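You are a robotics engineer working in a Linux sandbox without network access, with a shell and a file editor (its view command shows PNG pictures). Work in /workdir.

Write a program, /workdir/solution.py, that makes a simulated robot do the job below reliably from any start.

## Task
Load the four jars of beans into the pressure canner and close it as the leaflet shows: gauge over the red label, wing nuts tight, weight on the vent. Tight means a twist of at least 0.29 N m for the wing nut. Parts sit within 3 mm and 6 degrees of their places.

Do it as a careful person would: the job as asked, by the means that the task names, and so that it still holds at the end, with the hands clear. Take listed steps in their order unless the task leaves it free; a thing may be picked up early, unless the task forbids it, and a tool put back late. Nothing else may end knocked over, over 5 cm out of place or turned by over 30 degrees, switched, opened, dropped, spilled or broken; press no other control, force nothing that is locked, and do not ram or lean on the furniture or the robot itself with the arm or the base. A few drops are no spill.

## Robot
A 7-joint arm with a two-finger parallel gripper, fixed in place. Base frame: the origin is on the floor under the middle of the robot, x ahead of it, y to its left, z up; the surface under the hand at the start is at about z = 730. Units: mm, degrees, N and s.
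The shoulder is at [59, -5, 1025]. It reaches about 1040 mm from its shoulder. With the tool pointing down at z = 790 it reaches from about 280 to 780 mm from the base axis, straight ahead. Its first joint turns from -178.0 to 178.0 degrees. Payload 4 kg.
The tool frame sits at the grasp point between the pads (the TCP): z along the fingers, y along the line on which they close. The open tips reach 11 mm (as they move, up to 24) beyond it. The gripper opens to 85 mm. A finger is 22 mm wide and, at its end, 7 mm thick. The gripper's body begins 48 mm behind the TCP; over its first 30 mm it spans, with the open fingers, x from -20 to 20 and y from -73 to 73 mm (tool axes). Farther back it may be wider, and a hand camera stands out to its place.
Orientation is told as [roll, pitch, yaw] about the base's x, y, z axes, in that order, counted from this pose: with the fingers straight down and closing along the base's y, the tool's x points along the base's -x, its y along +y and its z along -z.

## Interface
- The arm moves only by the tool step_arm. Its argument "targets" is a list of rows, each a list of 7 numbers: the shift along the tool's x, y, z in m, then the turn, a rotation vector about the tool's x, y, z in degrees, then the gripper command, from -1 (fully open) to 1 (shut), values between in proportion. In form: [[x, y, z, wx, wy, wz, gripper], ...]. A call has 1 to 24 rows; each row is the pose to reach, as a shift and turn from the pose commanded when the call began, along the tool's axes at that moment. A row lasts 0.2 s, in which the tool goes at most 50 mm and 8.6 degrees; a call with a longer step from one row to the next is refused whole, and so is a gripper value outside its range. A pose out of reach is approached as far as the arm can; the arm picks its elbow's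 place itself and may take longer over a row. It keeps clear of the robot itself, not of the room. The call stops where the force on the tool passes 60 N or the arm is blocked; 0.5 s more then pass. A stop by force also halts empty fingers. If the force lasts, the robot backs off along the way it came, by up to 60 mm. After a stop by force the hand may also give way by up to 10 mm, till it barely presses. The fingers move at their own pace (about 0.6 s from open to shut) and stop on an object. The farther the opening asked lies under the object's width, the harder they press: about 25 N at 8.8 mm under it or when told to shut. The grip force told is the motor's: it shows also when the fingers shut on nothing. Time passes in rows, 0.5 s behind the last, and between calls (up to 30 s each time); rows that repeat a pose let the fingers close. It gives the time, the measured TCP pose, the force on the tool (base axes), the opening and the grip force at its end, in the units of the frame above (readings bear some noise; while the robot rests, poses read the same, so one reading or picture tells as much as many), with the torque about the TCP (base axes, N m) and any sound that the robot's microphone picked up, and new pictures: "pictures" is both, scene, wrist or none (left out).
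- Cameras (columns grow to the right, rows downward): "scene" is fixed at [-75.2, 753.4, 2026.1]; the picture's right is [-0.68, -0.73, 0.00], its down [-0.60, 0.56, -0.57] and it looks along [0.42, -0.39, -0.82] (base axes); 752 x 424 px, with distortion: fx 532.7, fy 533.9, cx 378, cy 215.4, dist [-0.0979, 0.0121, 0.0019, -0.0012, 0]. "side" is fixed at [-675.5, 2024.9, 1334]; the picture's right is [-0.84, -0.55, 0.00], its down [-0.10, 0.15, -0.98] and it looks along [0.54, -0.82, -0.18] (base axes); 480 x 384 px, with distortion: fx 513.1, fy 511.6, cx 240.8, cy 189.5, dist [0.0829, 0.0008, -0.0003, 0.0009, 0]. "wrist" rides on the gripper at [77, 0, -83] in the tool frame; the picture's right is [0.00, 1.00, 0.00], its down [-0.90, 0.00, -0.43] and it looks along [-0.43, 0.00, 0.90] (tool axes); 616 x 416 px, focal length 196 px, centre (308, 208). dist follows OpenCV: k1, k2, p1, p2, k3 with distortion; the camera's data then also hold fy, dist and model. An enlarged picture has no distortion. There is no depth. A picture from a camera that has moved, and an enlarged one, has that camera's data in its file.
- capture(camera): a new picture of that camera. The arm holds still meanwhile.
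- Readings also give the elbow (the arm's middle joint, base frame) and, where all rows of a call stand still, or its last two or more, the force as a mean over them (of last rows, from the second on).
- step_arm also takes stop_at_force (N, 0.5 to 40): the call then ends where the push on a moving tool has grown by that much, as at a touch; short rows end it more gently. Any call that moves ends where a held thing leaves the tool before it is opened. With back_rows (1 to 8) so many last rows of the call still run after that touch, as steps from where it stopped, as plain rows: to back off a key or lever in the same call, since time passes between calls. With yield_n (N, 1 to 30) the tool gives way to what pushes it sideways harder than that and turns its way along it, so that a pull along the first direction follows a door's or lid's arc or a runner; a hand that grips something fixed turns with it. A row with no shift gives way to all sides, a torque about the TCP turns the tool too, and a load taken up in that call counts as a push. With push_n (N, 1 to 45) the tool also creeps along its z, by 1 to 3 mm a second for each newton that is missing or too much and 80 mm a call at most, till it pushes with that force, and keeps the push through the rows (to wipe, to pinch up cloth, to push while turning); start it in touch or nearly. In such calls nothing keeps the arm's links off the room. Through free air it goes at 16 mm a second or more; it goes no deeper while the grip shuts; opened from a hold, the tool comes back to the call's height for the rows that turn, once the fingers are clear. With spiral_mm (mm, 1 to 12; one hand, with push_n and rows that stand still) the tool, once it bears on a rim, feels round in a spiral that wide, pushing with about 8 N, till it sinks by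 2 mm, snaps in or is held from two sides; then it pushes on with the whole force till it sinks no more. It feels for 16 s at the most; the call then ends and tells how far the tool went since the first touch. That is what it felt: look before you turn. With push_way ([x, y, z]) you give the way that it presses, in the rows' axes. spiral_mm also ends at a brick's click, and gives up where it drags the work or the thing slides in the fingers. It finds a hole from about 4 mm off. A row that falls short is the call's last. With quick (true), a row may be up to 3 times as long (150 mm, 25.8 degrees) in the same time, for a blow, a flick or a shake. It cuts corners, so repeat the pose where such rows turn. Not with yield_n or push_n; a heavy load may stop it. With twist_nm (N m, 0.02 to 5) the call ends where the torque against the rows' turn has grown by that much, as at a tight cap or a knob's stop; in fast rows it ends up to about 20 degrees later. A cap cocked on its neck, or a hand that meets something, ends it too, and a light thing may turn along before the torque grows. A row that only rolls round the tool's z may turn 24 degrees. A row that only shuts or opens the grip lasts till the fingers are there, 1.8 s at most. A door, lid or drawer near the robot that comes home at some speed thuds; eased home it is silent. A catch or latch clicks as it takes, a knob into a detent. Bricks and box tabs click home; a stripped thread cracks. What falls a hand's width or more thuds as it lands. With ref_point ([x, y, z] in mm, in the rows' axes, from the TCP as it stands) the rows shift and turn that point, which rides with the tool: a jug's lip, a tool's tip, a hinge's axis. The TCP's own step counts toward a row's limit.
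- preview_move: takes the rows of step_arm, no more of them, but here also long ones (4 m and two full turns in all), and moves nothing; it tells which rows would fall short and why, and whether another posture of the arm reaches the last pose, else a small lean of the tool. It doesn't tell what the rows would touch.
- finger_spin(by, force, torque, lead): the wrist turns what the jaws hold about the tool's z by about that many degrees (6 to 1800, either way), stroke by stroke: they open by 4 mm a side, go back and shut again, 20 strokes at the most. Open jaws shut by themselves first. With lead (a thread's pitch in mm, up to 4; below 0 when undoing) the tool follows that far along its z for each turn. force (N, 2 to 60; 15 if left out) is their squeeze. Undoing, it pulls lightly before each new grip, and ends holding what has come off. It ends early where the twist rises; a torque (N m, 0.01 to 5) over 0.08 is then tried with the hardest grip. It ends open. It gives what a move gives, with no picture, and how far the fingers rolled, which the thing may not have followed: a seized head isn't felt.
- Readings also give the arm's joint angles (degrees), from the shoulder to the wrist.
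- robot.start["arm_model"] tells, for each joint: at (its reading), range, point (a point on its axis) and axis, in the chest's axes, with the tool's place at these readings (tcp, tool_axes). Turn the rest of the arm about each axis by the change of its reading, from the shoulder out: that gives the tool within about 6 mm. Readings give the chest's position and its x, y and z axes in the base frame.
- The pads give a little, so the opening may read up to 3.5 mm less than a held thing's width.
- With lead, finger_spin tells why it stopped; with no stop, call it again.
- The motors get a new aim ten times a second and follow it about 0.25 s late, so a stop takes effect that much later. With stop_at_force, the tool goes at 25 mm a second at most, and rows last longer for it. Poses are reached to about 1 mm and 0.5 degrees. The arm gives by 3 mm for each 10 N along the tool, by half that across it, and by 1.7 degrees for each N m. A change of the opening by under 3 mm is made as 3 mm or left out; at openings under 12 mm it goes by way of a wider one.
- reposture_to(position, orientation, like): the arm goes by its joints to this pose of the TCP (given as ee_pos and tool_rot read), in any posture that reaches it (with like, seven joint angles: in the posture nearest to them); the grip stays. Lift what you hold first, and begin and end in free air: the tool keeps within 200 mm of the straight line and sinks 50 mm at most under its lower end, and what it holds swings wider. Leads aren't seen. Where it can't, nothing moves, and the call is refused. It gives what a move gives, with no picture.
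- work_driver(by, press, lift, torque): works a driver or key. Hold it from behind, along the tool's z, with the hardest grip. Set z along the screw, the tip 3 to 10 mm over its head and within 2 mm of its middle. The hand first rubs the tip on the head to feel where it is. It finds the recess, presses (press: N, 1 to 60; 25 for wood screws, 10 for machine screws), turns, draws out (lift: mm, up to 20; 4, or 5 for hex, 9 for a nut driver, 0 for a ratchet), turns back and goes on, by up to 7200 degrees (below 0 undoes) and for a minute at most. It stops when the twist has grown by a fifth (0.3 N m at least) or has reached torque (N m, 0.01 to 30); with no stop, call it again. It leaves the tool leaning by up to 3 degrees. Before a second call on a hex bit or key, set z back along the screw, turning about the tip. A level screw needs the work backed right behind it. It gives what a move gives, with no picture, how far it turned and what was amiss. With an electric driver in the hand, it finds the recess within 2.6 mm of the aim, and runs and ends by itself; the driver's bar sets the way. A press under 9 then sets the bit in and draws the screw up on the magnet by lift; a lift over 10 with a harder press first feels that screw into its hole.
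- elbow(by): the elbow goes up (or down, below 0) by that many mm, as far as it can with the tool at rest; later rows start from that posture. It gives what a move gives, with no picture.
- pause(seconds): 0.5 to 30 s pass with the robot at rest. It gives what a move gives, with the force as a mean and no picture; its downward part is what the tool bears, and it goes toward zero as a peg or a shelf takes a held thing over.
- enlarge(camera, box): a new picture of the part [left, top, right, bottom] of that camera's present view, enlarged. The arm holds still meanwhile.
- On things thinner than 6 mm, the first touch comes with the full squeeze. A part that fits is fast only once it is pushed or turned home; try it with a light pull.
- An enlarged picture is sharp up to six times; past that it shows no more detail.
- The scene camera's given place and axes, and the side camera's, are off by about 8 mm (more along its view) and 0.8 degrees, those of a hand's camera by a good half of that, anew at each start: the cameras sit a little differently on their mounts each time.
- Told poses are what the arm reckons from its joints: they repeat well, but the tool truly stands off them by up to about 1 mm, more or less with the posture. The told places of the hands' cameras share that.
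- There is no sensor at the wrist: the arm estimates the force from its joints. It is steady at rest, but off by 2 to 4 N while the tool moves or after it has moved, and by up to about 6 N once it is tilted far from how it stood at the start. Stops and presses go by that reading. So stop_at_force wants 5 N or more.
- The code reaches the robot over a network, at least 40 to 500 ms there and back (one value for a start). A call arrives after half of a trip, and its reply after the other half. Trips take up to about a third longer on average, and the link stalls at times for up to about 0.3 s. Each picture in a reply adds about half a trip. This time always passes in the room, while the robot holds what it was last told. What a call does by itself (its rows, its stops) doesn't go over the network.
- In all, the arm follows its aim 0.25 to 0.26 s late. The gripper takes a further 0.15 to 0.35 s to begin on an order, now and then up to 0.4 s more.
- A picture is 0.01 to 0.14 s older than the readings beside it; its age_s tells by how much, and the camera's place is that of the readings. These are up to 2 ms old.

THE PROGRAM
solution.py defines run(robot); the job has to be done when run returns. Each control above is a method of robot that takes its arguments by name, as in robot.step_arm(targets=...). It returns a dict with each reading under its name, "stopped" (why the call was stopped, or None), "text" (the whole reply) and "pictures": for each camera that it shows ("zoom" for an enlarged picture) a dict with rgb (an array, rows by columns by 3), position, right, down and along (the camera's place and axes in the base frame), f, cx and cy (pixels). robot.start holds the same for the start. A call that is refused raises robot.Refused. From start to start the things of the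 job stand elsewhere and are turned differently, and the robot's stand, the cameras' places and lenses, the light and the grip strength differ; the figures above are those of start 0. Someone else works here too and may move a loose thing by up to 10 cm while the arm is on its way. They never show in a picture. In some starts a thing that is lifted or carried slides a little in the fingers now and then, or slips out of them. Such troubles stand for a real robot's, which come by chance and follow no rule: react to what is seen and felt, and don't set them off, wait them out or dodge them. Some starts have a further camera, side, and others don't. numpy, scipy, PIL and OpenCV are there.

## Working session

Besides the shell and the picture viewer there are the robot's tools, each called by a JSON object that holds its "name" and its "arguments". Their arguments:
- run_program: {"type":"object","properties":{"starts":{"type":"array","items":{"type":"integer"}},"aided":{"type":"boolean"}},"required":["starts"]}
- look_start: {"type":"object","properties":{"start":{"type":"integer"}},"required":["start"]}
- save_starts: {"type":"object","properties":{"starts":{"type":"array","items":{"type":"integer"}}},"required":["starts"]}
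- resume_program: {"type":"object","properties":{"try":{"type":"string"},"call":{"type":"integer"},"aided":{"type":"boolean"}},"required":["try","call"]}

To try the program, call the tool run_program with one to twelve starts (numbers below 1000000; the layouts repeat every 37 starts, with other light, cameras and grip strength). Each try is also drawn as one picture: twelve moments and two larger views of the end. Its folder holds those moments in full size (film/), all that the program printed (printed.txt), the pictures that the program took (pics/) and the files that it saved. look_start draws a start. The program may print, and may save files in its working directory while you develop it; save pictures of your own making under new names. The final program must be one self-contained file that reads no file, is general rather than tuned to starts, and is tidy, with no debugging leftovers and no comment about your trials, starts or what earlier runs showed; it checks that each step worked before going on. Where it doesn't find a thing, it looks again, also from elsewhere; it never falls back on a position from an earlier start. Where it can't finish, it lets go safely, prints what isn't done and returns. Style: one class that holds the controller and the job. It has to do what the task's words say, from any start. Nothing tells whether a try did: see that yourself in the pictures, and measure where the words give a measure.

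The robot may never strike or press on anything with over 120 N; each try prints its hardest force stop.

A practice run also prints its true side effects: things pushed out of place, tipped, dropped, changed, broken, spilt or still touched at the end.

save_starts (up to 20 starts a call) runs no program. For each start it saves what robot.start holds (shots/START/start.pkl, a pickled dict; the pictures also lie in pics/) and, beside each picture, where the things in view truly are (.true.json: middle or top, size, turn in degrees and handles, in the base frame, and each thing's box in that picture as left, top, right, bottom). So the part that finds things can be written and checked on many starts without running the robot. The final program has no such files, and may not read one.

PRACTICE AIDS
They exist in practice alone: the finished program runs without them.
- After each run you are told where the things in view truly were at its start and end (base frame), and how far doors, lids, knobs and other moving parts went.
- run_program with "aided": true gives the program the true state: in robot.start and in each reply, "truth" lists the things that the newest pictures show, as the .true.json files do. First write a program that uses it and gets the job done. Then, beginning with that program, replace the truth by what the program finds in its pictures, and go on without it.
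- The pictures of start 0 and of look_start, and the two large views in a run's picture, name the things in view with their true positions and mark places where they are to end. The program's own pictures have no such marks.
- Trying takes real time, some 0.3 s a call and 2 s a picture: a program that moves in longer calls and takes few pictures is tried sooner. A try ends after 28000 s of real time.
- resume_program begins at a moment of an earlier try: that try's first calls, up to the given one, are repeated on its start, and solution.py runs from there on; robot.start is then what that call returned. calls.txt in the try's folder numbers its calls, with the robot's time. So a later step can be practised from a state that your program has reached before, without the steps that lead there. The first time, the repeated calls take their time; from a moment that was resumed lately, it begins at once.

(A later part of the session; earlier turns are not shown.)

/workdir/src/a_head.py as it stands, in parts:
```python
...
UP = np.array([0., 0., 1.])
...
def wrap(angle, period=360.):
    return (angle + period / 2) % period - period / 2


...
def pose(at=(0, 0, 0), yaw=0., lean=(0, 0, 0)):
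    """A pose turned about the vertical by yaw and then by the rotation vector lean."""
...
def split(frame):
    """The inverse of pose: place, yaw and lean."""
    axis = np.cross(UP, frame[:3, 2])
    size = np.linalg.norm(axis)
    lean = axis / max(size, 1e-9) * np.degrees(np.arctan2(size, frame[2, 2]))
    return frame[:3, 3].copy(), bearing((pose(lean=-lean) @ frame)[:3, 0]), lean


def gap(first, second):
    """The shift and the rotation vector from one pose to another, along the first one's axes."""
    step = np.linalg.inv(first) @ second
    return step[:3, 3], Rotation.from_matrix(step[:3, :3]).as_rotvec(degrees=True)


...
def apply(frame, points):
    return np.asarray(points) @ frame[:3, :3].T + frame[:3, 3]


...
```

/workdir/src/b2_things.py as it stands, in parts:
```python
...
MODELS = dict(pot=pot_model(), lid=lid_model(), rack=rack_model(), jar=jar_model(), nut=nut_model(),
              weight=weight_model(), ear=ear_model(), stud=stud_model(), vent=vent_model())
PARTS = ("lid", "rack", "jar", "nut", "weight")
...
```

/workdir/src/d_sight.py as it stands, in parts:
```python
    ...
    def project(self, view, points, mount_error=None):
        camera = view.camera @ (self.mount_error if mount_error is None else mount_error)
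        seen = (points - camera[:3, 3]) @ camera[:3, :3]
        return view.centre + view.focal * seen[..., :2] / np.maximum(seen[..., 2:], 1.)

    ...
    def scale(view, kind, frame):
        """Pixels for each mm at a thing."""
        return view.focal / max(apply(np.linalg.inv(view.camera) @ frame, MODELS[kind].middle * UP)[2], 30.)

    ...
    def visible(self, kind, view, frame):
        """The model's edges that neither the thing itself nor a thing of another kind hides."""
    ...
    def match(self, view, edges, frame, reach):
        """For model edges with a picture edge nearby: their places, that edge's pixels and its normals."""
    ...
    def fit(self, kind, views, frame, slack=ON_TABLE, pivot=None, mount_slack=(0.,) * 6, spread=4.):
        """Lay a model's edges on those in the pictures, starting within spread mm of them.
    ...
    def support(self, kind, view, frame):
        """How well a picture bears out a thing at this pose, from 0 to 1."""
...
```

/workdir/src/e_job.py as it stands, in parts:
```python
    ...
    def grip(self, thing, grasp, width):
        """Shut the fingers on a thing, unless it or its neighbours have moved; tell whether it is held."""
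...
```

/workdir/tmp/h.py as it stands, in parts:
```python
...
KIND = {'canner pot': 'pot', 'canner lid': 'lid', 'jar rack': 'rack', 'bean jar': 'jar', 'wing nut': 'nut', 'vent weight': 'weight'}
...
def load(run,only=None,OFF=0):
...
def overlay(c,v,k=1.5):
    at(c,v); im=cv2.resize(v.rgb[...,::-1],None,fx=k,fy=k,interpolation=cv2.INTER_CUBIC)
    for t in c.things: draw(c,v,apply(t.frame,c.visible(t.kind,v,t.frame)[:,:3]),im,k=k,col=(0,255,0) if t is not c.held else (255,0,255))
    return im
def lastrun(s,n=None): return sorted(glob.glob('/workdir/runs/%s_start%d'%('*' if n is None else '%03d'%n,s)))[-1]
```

View /workdir/tmp/o.png

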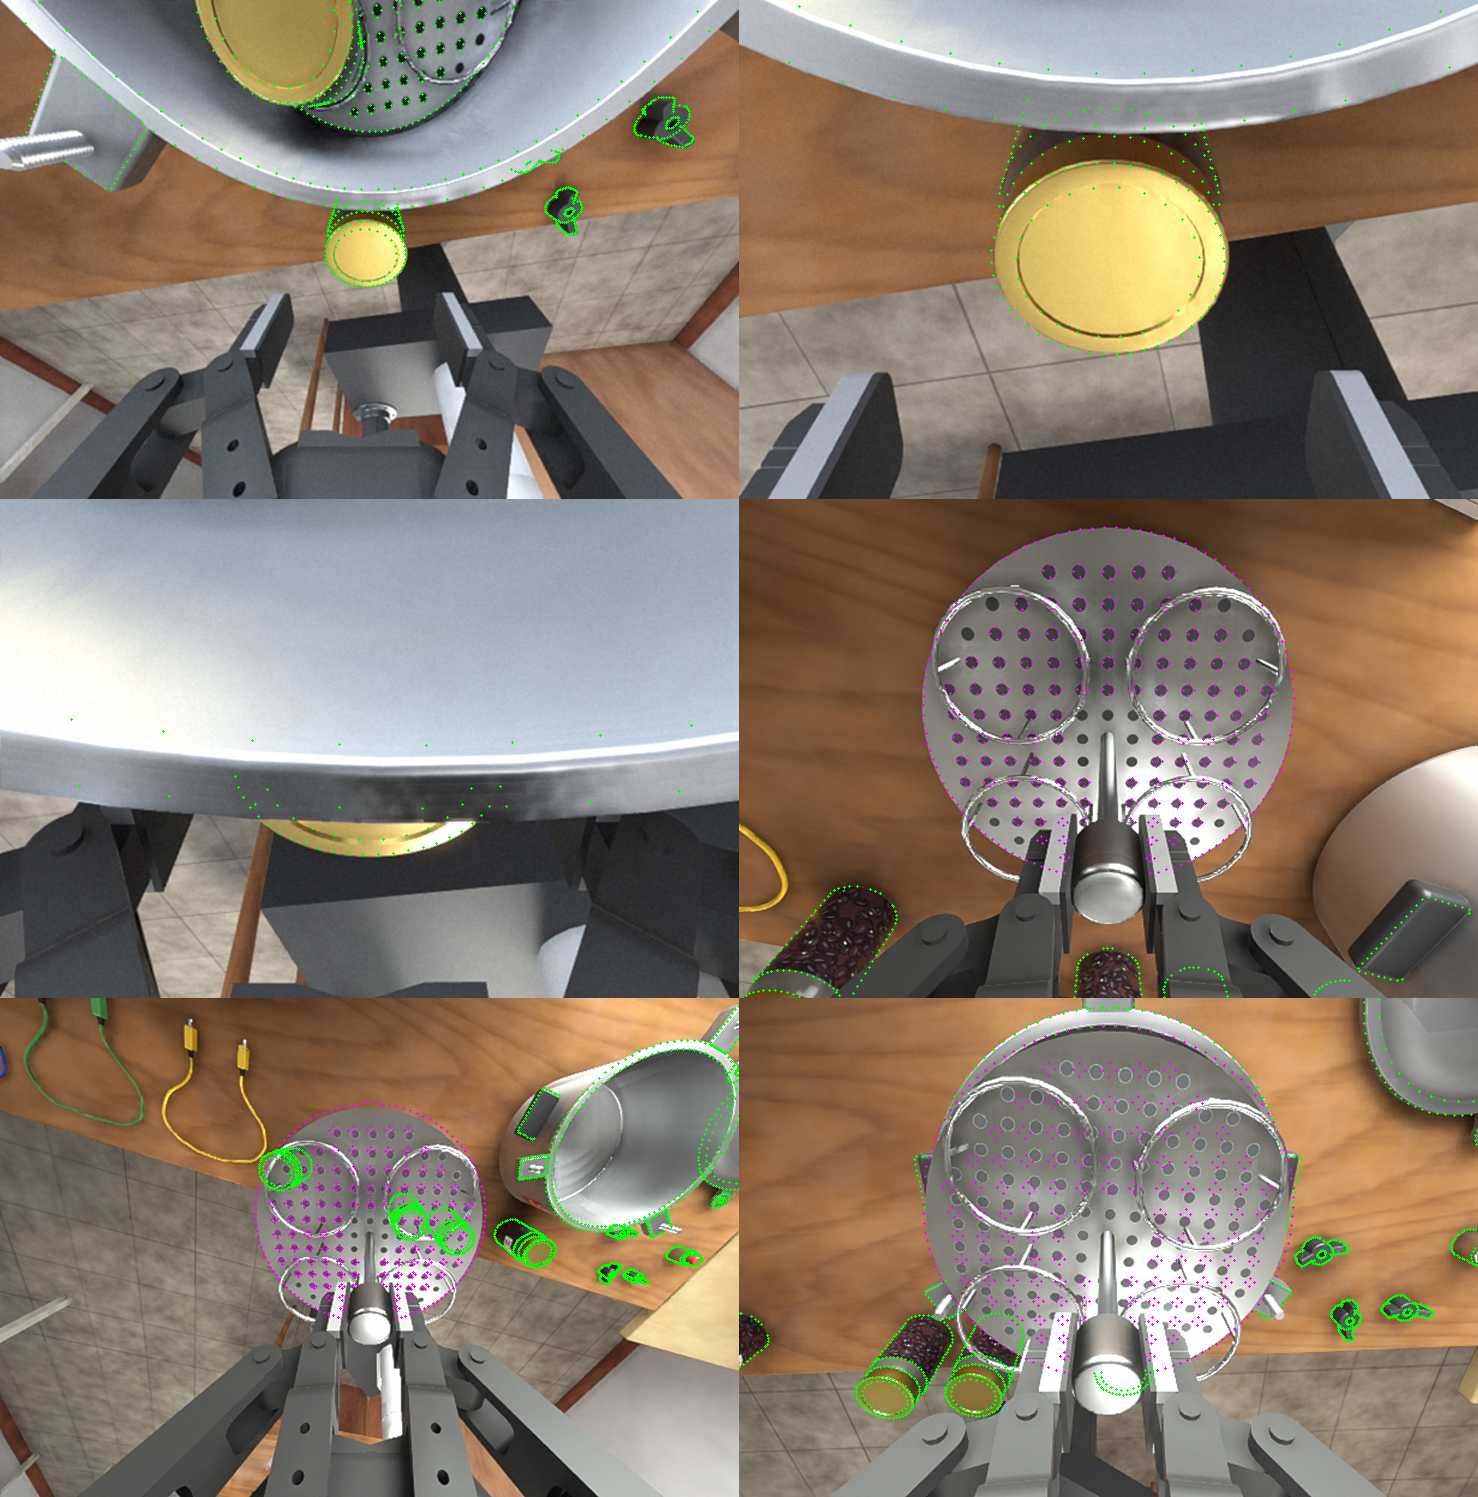

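```bash
cd /workdir/tmp; cat > t21.py <<'E'
from h import *
ims=[]
c,V,T=load(lastrun(44,42),lambda l:590<=l['call']<=609)
for v in V:
    if 'watch_held' in v.tag or v.log['call'] in (601,609): print(v.log['call'],v.tag); ims.append(overlay(c,v,1.2))
cv2.imwrite('o.png',np.vstack([np.hstack([cv2.resize(i,(739,499)) for i in ims[k:k+2]]) for k in (0,2,4)]))
E
python3 t21.py
```

```text
592 close_up watch_held seat_held place bring
598 close_up watch_held aim_at_post seat_held place
601 close_up aim_at_post seat_held place bring
603 close_up watch_held seat_held place bring
606 close_up watch_held seat_held place bring
609 close_up measure place bring fasten_nuts
```

View /workdir/tmp/o.png

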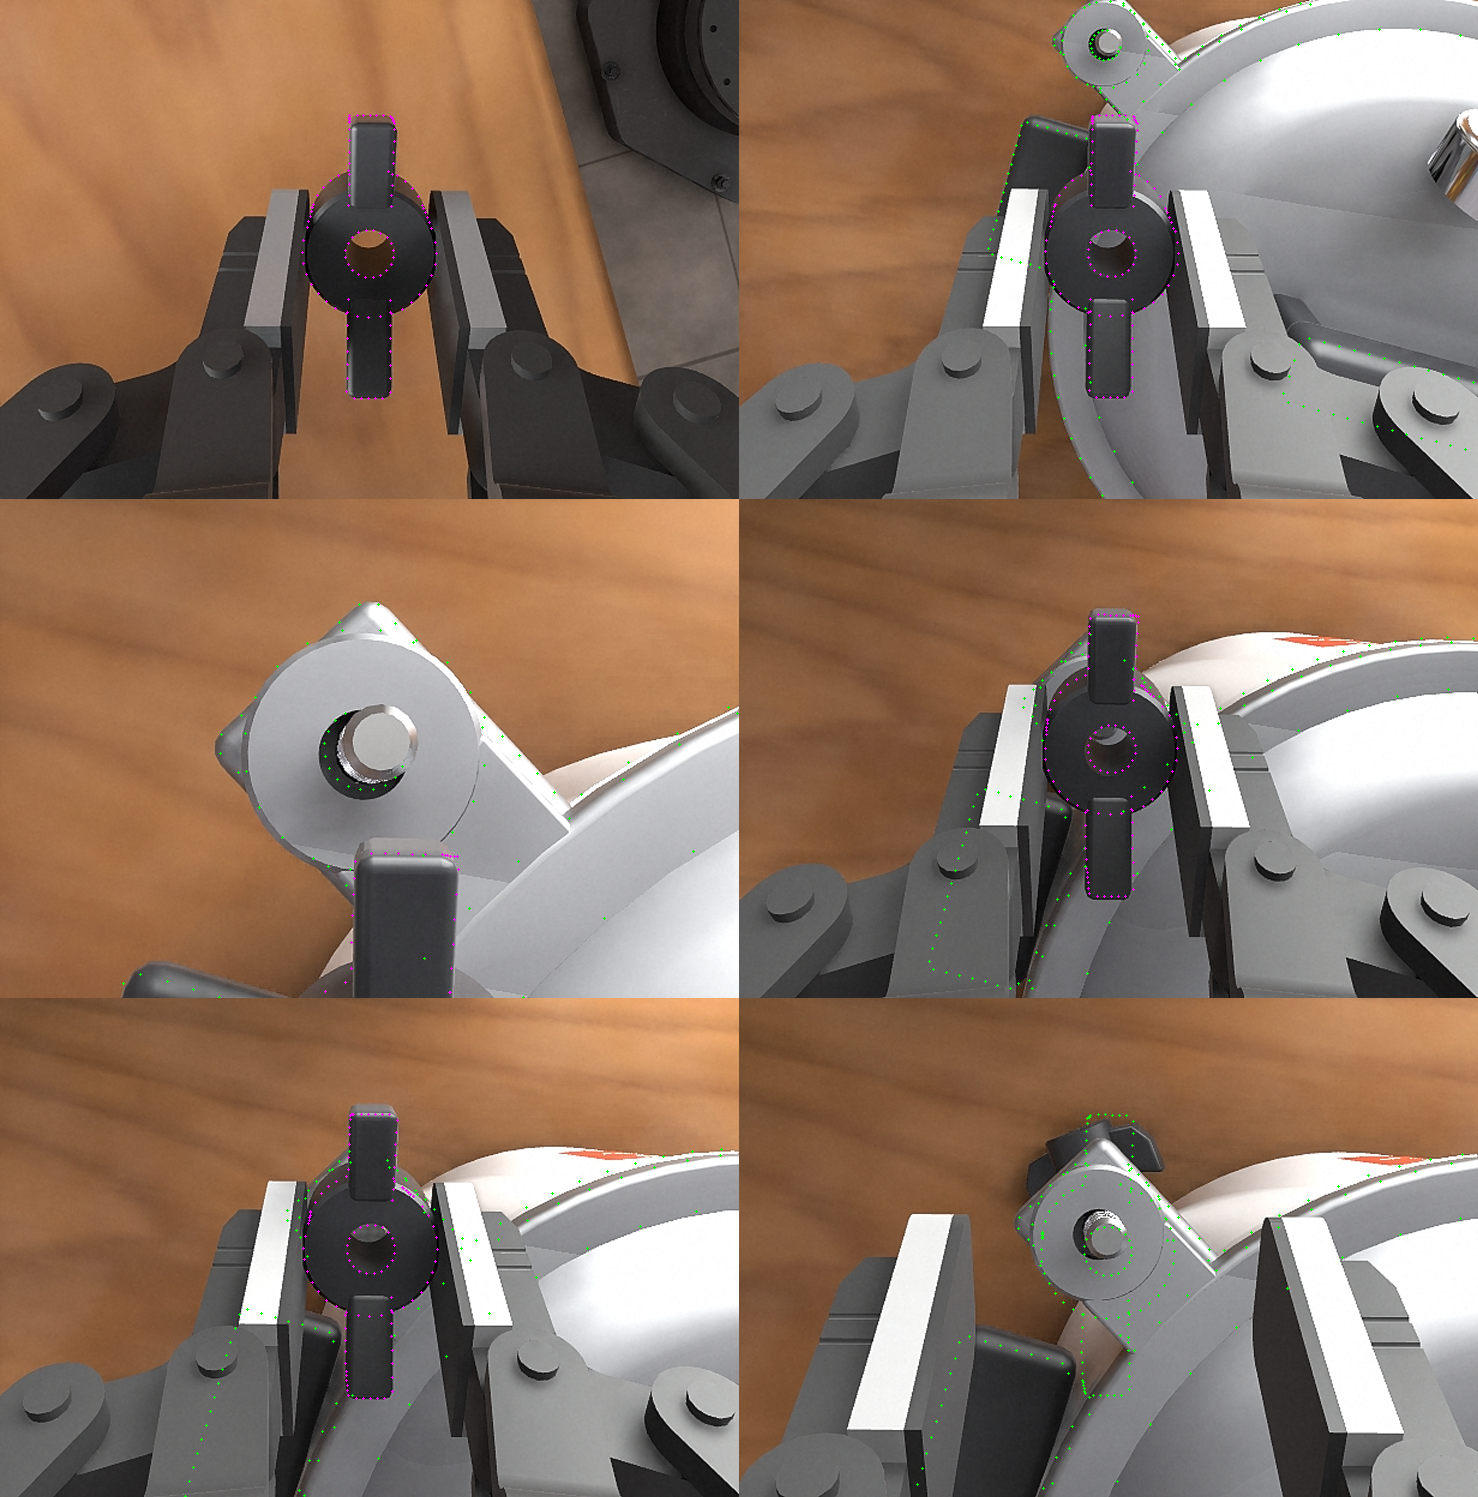

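```bash
cd /workdir/tmp; nproc; cat > ds.py <<'E'
from h import *
import pickle
MID = dict(pot=(17, 83.5), lid=(16.5, 38), rack=(0, 62), jar=(0, 52), nut=(0, 12), weight=(0, 20))
def sequences(run):
    "lists of views: the one after shutting, then the watch_held ones"
    c,V,T=load(run,lambda l:'watch_held' in l['tag'] or 'measure grip' in l['tag'] or 'measure place' in l['tag'])
    S=[];prev=None
    for v in V:
        if 'watch_held' in v.tag:
            if 'watch_held' not in prev.tag: S.append([prev])
            S[-1].append(v)
        prev=v
    return c,S
def held_of(v): return next(t for t in v.log['things'] if t['held'])
def truth_in_hand(v,kind,near):
    T=[t for t in v.log['truth'] if KIND.get(t['name'])==kind]
    if not T: return None
    t=min(T,key=lambda t:np.linalg.norm(t['centre']-near))
    return apply(np.linalg.inv(v.hand),t['centre']),t['tilt'],wrap(t['yaw']-split(v.hand)[1])
RUNS=sorted(glob.glob('/workdir/runs/033_*')+glob.glob('/workdir/runs/034_*')+glob.glob('/workdir/runs/042_*'))
if __name__=='__main__':
  for run in RUNS:
    c,S=sequences(run)
    for s in S:
        if 'measure grip' not in s[0].tag: continue
        h=held_of(s[1]); kind=h['kind']
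        r0=truth_in_hand(s[0],kind,s[0].hand[:3,3]); last=r0
        for v in s[1:]:
            r=truth_in_hand(v,kind,v.hand[:3,3])
            if r is None or r0 is None: continue
            if np.linalg.norm(r[0]-last[0])>(1.5 if kind in('nut','weight') else 3) or abs(wrap(r[2]-last[2]))>3:
                print(run[-14:],v.log['call'],kind,'hand',r[0]-last[0],'world',v.hand[:3,:3]@(r[0]-last[0]),'tilt',r[1],'yaw',round(wrap(r[2]-last[2]),1),v.tag.split()[2])
            last=r
E
python3 ds.py
```

```text
2
uns/033_start1 289 nut hand [-0.62 -2.14  0.26] world [ 1.19 -1.9  -0.01] tilt 0 yaw -0.2 aim_at_post
uns/033_start2 280 lid hand [-2.23  2.93  1.13] world [-0.57 -3.73  0.78] tilt 1 yaw -0.6 seat_held
uns/033_start2 313 nut hand [-1.76  0.09  0.16] world [-1.36 -1.11 -0.21] tilt 0 yaw -0.3 aim_at_post
uns/033_start2 462 nut hand [-2.11  1.7  -0.76] world [-2.57 -0.89 -0.72] tilt 1 yaw 0.5 aim_at_post
uns/033_start6 442 nut hand [1.57 0.18 0.21] world [0.93 1.28 0.2 ] tilt 0 yaw 0.5 aim_at_post
uns/033_start6 727 weight hand [ 1.54 -0.7   0.25] world [1.56 0.66 0.25] tilt 0 yaw -0.0 aim_at_post
uns/033_start9 129 jar hand [-0.57  2.73 -5.92] world [ 0.13  2.74 -5.94] tilt 3 yaw 6.1 seat_held
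uns/033_start9 264 nut hand [ 0.79 -1.09 -0.47] world [ 1.38 -0.15 -0.35] tilt 0 yaw 7.6 aim_at_post
uns/033_start9 403 nut hand [ 2.88 -2.4  -0.28] world [ 3.47  1.36 -0.49] tilt 0 yaw 0.3 aim_at_post
uns/033_start9 540 nut hand [ 1.13 -2.2   0.64] world [ 2.28 -0.79  0.85] tilt 0 yaw -0.3 aim_at_post
uns/033_start9 681 weight hand [ 0.6  -1.34 -0.94] world [ 1.4  -0.47 -0.94] tilt 0 yaw 3.8 aim_at_post
ns/034_start12 254 lid hand [2.37 1.88 0.09] world [-1.78  2.38  0.54] tilt 1 yaw -0.7 seat_held
ns/034_start12 614 nut hand [-3.24  1.27 -0.28] world [-2.96  1.84 -0.26] tilt 1 yaw -0.1 aim_at_post
ns/034_start13 549 nut hand [-0.06 -1.7  -0.05] world [ 1.03 -1.35 -0.05] tilt 0 yaw 0.6 aim_at_post
ns/034_start14 277 nut hand [-0.01 -1.54  0.  ] world [ 0.34 -1.51  0.01] tilt 1 yaw 0.5 aim_at_post
ns/034_start14 574 nut hand [ 1.34  0.81 -0.61] world [ 1.27  0.58 -0.93] tilt 0 yaw -0.9 seat_held
ns/034_start15 71 rack hand [-1.17  0.6  -3.08] world [-0.78 -0.14 -3.26] tilt 0 yaw 0.5 seat_held
ns/034_start15 197 jar hand [ 0.53  1.16 -5.25] world [-1.14 -0.17 -5.28] tilt 2 yaw -3.7 seat_held
ns/034_start15 287 nut hand [-2.04  0.72  0.11] world [-1.94 -0.91 -0.32] tilt 0 yaw 0.4 aim_at_post
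ns/034_start15 425 nut hand [-2.4   1.43 -0.77] world [-2.45 -1.35 -0.76] tilt 0 yaw 0.8 aim_at_post
ns/034_start15 564 nut hand [-1.2   1.06 -1.58] world [-1.75 -0.21 -1.41] tilt 1 yaw -0.1 aim_at_post
ns/034_start15 709 weight hand [-0.04  1.21 -0.31] world [-0.88  0.82 -0.32] tilt 0 yaw -4.8 aim_at_post
ns/034_start16 174 jar hand [ 0.66  0.01 -2.76] world [-0.01  0.09 -2.83] tilt 1 yaw 3.1 seat_held
ns/034_start16 250 lid hand [-0.4  -1.95 -3.66] world [ 1.5   1.29 -3.66] tilt 0 yaw 0.3 seat_held
ns/034_start16 577 nut hand [ 1.52  0.   -0.07] world [ 1.23  0.9  -0.07] tilt 0 yaw 0.1 aim_at_post
ns/034_start18 311 nut hand [-1.44 -1.72 -0.2 ] world [ 0.3  -2.15 -0.6 ] tilt 0 yaw 0.0 aim_at_post
ns/034_start18 594 nut hand [-0.2   2.11 -0.61] world [-1.63  1.35 -0.6 ] tilt 0 yaw 0.4 aim_at_post
ns/034_start18 737 weight hand [1.63 1.79 0.8 ] world [-2.17 -1.27  0.41] tilt 4 yaw -0.3 aim_at_post
ns/034_start19 142 jar hand [-0.6   0.11 -6.09] world [ 0.03  0.81 -6.07] tilt 0 yaw 2.6 seat_held
ns/034_start19 180 jar hand [ 1.96 -0.78 -8.39] world [ 0.94  0.92 -8.55] tilt 4 yaw -0.2 seat_held
ns/034_start19 453 nut hand [ 1.27 -0.92  0.56] world [1.54 0.32 0.56] tilt 0 yaw 10.2 aim_at_post
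ns/034_start19 476 nut hand [-0.15 -0.07  0.05] world [-0.09 -0.14  0.05] tilt 6 yaw 9.0 seat_held
ns/034_start19 642 nut hand [ 1.46 -0.27  0.33] world [1.35 0.55 0.43] tilt 0 yaw -0.8 aim_at_post
ns/034_start44 157 jar hand [-2.73 -0.03 -2.8 ] world [-2.09  0.16 -3.3 ] tilt 3 yaw -0.3 seat_held
ns/034_start44 264 lid hand [-0.07 -0.15 -7.09] world [-1.3   1.96 -6.69] tilt 18 yaw 0.4 seat_held
ns/034_start44 277 lid hand [ 2.71 -1.23 -5.34] world [-1.63  4.04 -4.29] tilt 13 yaw 1.0 seat_held
ns/034_start44 315 lid hand [ 1.5  -0.85 -4.42] world [-0.94  2.7  -3.79] tilt 12 yaw -1.9 seat_held
ns/034_start44 324 lid hand [-2.43  1.69  0.48] world [ 0.35 -2.96 -0.32] tilt 5 yaw 0.8 seat_held
ns/034_start44 327 lid hand [ 2.55 -1.14 -2.62] world [-1.08  3.2  -1.8 ] tilt 6 yaw -0.9 seat_held
ns/034_start44 365 lid hand [ 1.94 -1.6  -2.53] world [-0.27  3.04 -1.86] tilt 10 yaw -2.0 seat_held
ns/034_start44 370 lid hand [-0.65  3.02  1.2 ] world [-1.77 -2.69  0.78] tilt 7 yaw -0.0 seat_held
ns/034_start47 281 nut hand [-1.21  0.94  1.02] world [-1.69 -0.49  0.55] tilt 1 yaw 0.0 aim_at_post
ns/034_start47 567 nut hand [-1.21  2.23  0.31] world [-2.01  1.57 -0.21] tilt 0 yaw 0.9 aim_at_post
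ns/042_start10 320 nut hand [0.24 1.41 1.08] world [-0.9   1.05  1.14] tilt 3 yaw -0.1 aim_at_post
ns/042_start16 127 jar hand [ -2.55  -0.53 -19.23] world [  0.55  -0.07 -19.4 ] tilt 1 yaw 1.0 seat_held
ns/042_start16 162 jar hand [ 0.05 -0.02 -4.67] world [ 0.08 -0.55 -4.64] tilt 2 yaw -2.2 seat_held
ns/042_start16 198 jar hand [-0.66  1.18 -2.45] world [-1.1   1.05 -2.35] tilt 2 yaw 4.5 seat_held
ns/042_start37 83 rack hand [-0.75  0.33 -4.29] world [-0.77  0.16 -4.3 ] tilt 0 yaw -0.2 seat_held
ns/042_start37 146 jar hand [-1.96  1.46 -2.54] world [ 0.1   1.96 -2.93] tilt 1 yaw 0.1 seat_held
ns/042_start37 409 lid hand [  0.1    0.06 -12.79] world [  0.11  -0.2  -12.79] tilt 0 yaw 0.3 seat_held
ns/042_start37 719 nut hand [ 2.07 -0.42  0.41] world [ 2.04 -0.65  0.14] tilt 0 yaw -0.7 aim_at_post
ns/042_start37 861 weight hand [ 0.71 -0.16 -1.4 ] world [ 0.53 -0.5  -1.4 ] tilt 1 yaw 4.0 seat_held
ns/042_start37 1041 weight hand [-0.09  1.56 -0.65] world [ 0.3   1.52 -0.69] tilt 90 yaw 0.5 put_down
ns/042_start37 1068 weight hand [ 0.24 -2.67 -0.27] world [2.56 0.83 0.11] tilt 1 yaw -56.2 put_down
ns/042_start38 279 nut hand [-1.26  1.27  0.84] world [-1.95 -0.12  0.26] tilt 0 yaw -0.1 aim_at_post
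ns/042_start38 428 nut hand [0.09 2.11 0.18] world [-1.79  1.13  0.18] tilt 0 yaw -0.7 aim_at_post
ns/042_start38 566 nut hand [0.2  1.52 0.44] world [-0.94  1.21  0.44] tilt 0 yaw -0.5 aim_at_post
ns/042_start39 63 rack hand [-0.47  0.16 -3.19] world [-0.46 -0.22 -3.19] tilt 1 yaw -5.4 seat_held
ns/042_start39 102 rack hand [0.1  0.07 0.19] world [0.03 0.12 0.19] tilt 0 yaw -4.1 seat_held
ns/042_start39 171 rack hand [ 0.88 -0.35 -6.94] world [ 0.89  0.33 -6.94] tilt 0 yaw -0.0 seat_held
ns/042_start39 181 rack hand [-0.57  0.19 -3.55] world [-0.56 -0.26 -3.55] tilt 0 yaw -0.3 seat_held
ns/042_start39 307 jar hand [ 0.78 -2.11 -4.34] world [ 2.18  1.24 -4.2 ] tilt 3 yaw 1.2 seat_held
ns/042_start39 339 jar hand [ 0.69 -0.61 -2.01] world [ 0.61  0.4  -2.08] tilt 1 yaw -6.0 seat_held
ns/042_start39 370 jar hand [ 0.15  0.39 -0.56] world [ 0.09  0.39 -0.57] tilt 0 yaw -4.0 seat_held
ns/042_start39 434 lid hand [-2.68 -1.37 -5.  ] world [ 2.12 -0.22 -5.44] tilt 1 yaw -0.1 seat_held
ns/042_start39 466 nut hand [-1.1  -1.16  0.05] world [-0.04 -1.59 -0.1 ] tilt 0 yaw 7.7 aim_at_post
ns/042_start39 607 nut hand [ 0.35 -1.92  0.25] world [ 1.56 -1.17  0.24] tilt 0 yaw 0.1 aim_at_post
ns/042_start39 612 nut hand [-0.68  0.39  0.52] world [-0.77 -0.18  0.52] tilt 0 yaw -9.0 seat_held
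ns/042_start44 77 rack hand [-4.71  0.96 -6.17] world [-1.13 -1.78 -7.53] tilt 1 yaw -0.0 seat_held
ns/042_start44 86 rack hand [ -8.44   0.7  -20.39] world [ -0.74  -0.02 -22.07] tilt 0 yaw 0.5 seat_held
ns/042_start44 132 jar hand [-2.38  0.51 -2.47] world [-0.68 -1.78 -2.9 ] tilt 3 yaw 2.1 seat_held
ns/042_start44 168 jar hand [ -1.95  -0.55 -10.01] world [  0.7    0.06 -10.19] tilt 3 yaw -0.4 seat_held
ns/042_start44 173 jar hand [-3.25  0.13 -3.92] world [-2.01  0.31 -4.67] tilt 2 yaw 0.6 seat_held
ns/042_start44 202 jar hand [ 2.3  -0.16 -2.78] world [ 2.   -0.16 -3.01] tilt 4 yaw -4.5 seat_held
ns/042_start44 306 nut hand [0.33 0.17 1.01] world [0.01 0.31 1.03] tilt 0 yaw 5.4 aim_at_post
ns/042_start44 598 nut hand [-1.86 -0.7  -0.19] world [-0.37 -1.78 -0.82] tilt 0 yaw -0.4 aim_at_post
```

```bash
cd /workdir/tmp; cat > t22.py <<'E'
from ds import *
def trace(c,kind,view,frame):
    edges=c.visible(kind,view,frame)
    reach=max(1.5,.5*c.scale(view,kind,frame))
    places,pixels,normals=c.match(view,edges,frame,reach)
    rows=np.array([edges[(edges[:,:3]==p).all(1)][0] for p in places])
    seen=apply(np.linalg.inv(view.camera@c.mount_error)@frame,places)
    seen[:,:2]=(pixels-view.centre)/view.focal*seen[:,2:]
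    rows[:,:3]=apply(np.linalg.inv(frame)@view.camera@c.mount_error,seen)
    return rows
def kept(c,rows,view,frame,tol=.7):
    places,pixels,normals=c.match(view,rows,frame,1.5)
    miss=((c.project(view,apply(frame,places))-pixels)*normals).sum(1)
    return (abs(miss)<tol).sum()/len(rows)
import sys
out=[]
for run in RUNS:
    c,S=sequences(run)
    for s in S:
        if 'measure grip' not in s[0].tag: continue
        kind=held_of(s[1])['kind']
        for a,b in zip(s[1:],s[2:]):
            at(c,a); fa=np.array(held_of(a)['frame']); ga=np.linalg.inv(fa)@a.hand
            fa=c.fit(kind,[a],fa,(3,1,3,1.5,4,4*bool(MODELS[kind].turns)),a.hand@pose(-MODELS[kind].grip[1]*UP)); ga=np.linalg.inv(fa)@a.hand
            if c.support(kind,a,fa)<.5: continue
            rows=trace(c,kind,a,fa)
            at(c,b); fb=b.hand@np.linalg.inv(ga)
            k0=kept(c,rows,b,fb)
            f1=c.fit(kind,[b],fb,(3,1,3,1.5,4,4*bool(MODELS[kind].turns)),b.hand@pose(-MODELS[kind].grip[1]*UP))
            k1=kept(c,rows,b,f1)
            ra,rb=truth_in_hand(a,kind,fa[:3,3]),truth_in_hand(b,kind,fb[:3,3])
            if ra is None or rb is None: continue
            out.append((kind,run[-12:],b.log['call'],k0,k1,rb[0]-ra[0],wrap(rb[2]-ra[2]),*gap(fb,f1),c.support(kind,b,fb),c.support(kind,b,f1)))
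pickle.dump(out,open('t22.pkl','wb'))
for kind in PARTS:
    o=[x for x in out if x[0]==kind]
    print(kind,len(o),np.histogram([x[3] for x in o],np.arange(0,1.01,.1))[0])
E
time python3 t22.py
```

```text
lid 65 [ 1  4  0  1  1  7  8 17  7 19]
rack 67 [ 0  3  1  1  2  4  7  5 15 29]
jar 249 [ 0  7 10  1  7 29 61 89 45  0]
nut 225 [ 0  5  2  0  4 10 22 53 98 31]
weight 56 [ 0  0  0  1  0  2  6 19 18 10]
real	1m37.408s
user	1m35.733s
sys	0m1.280s
```

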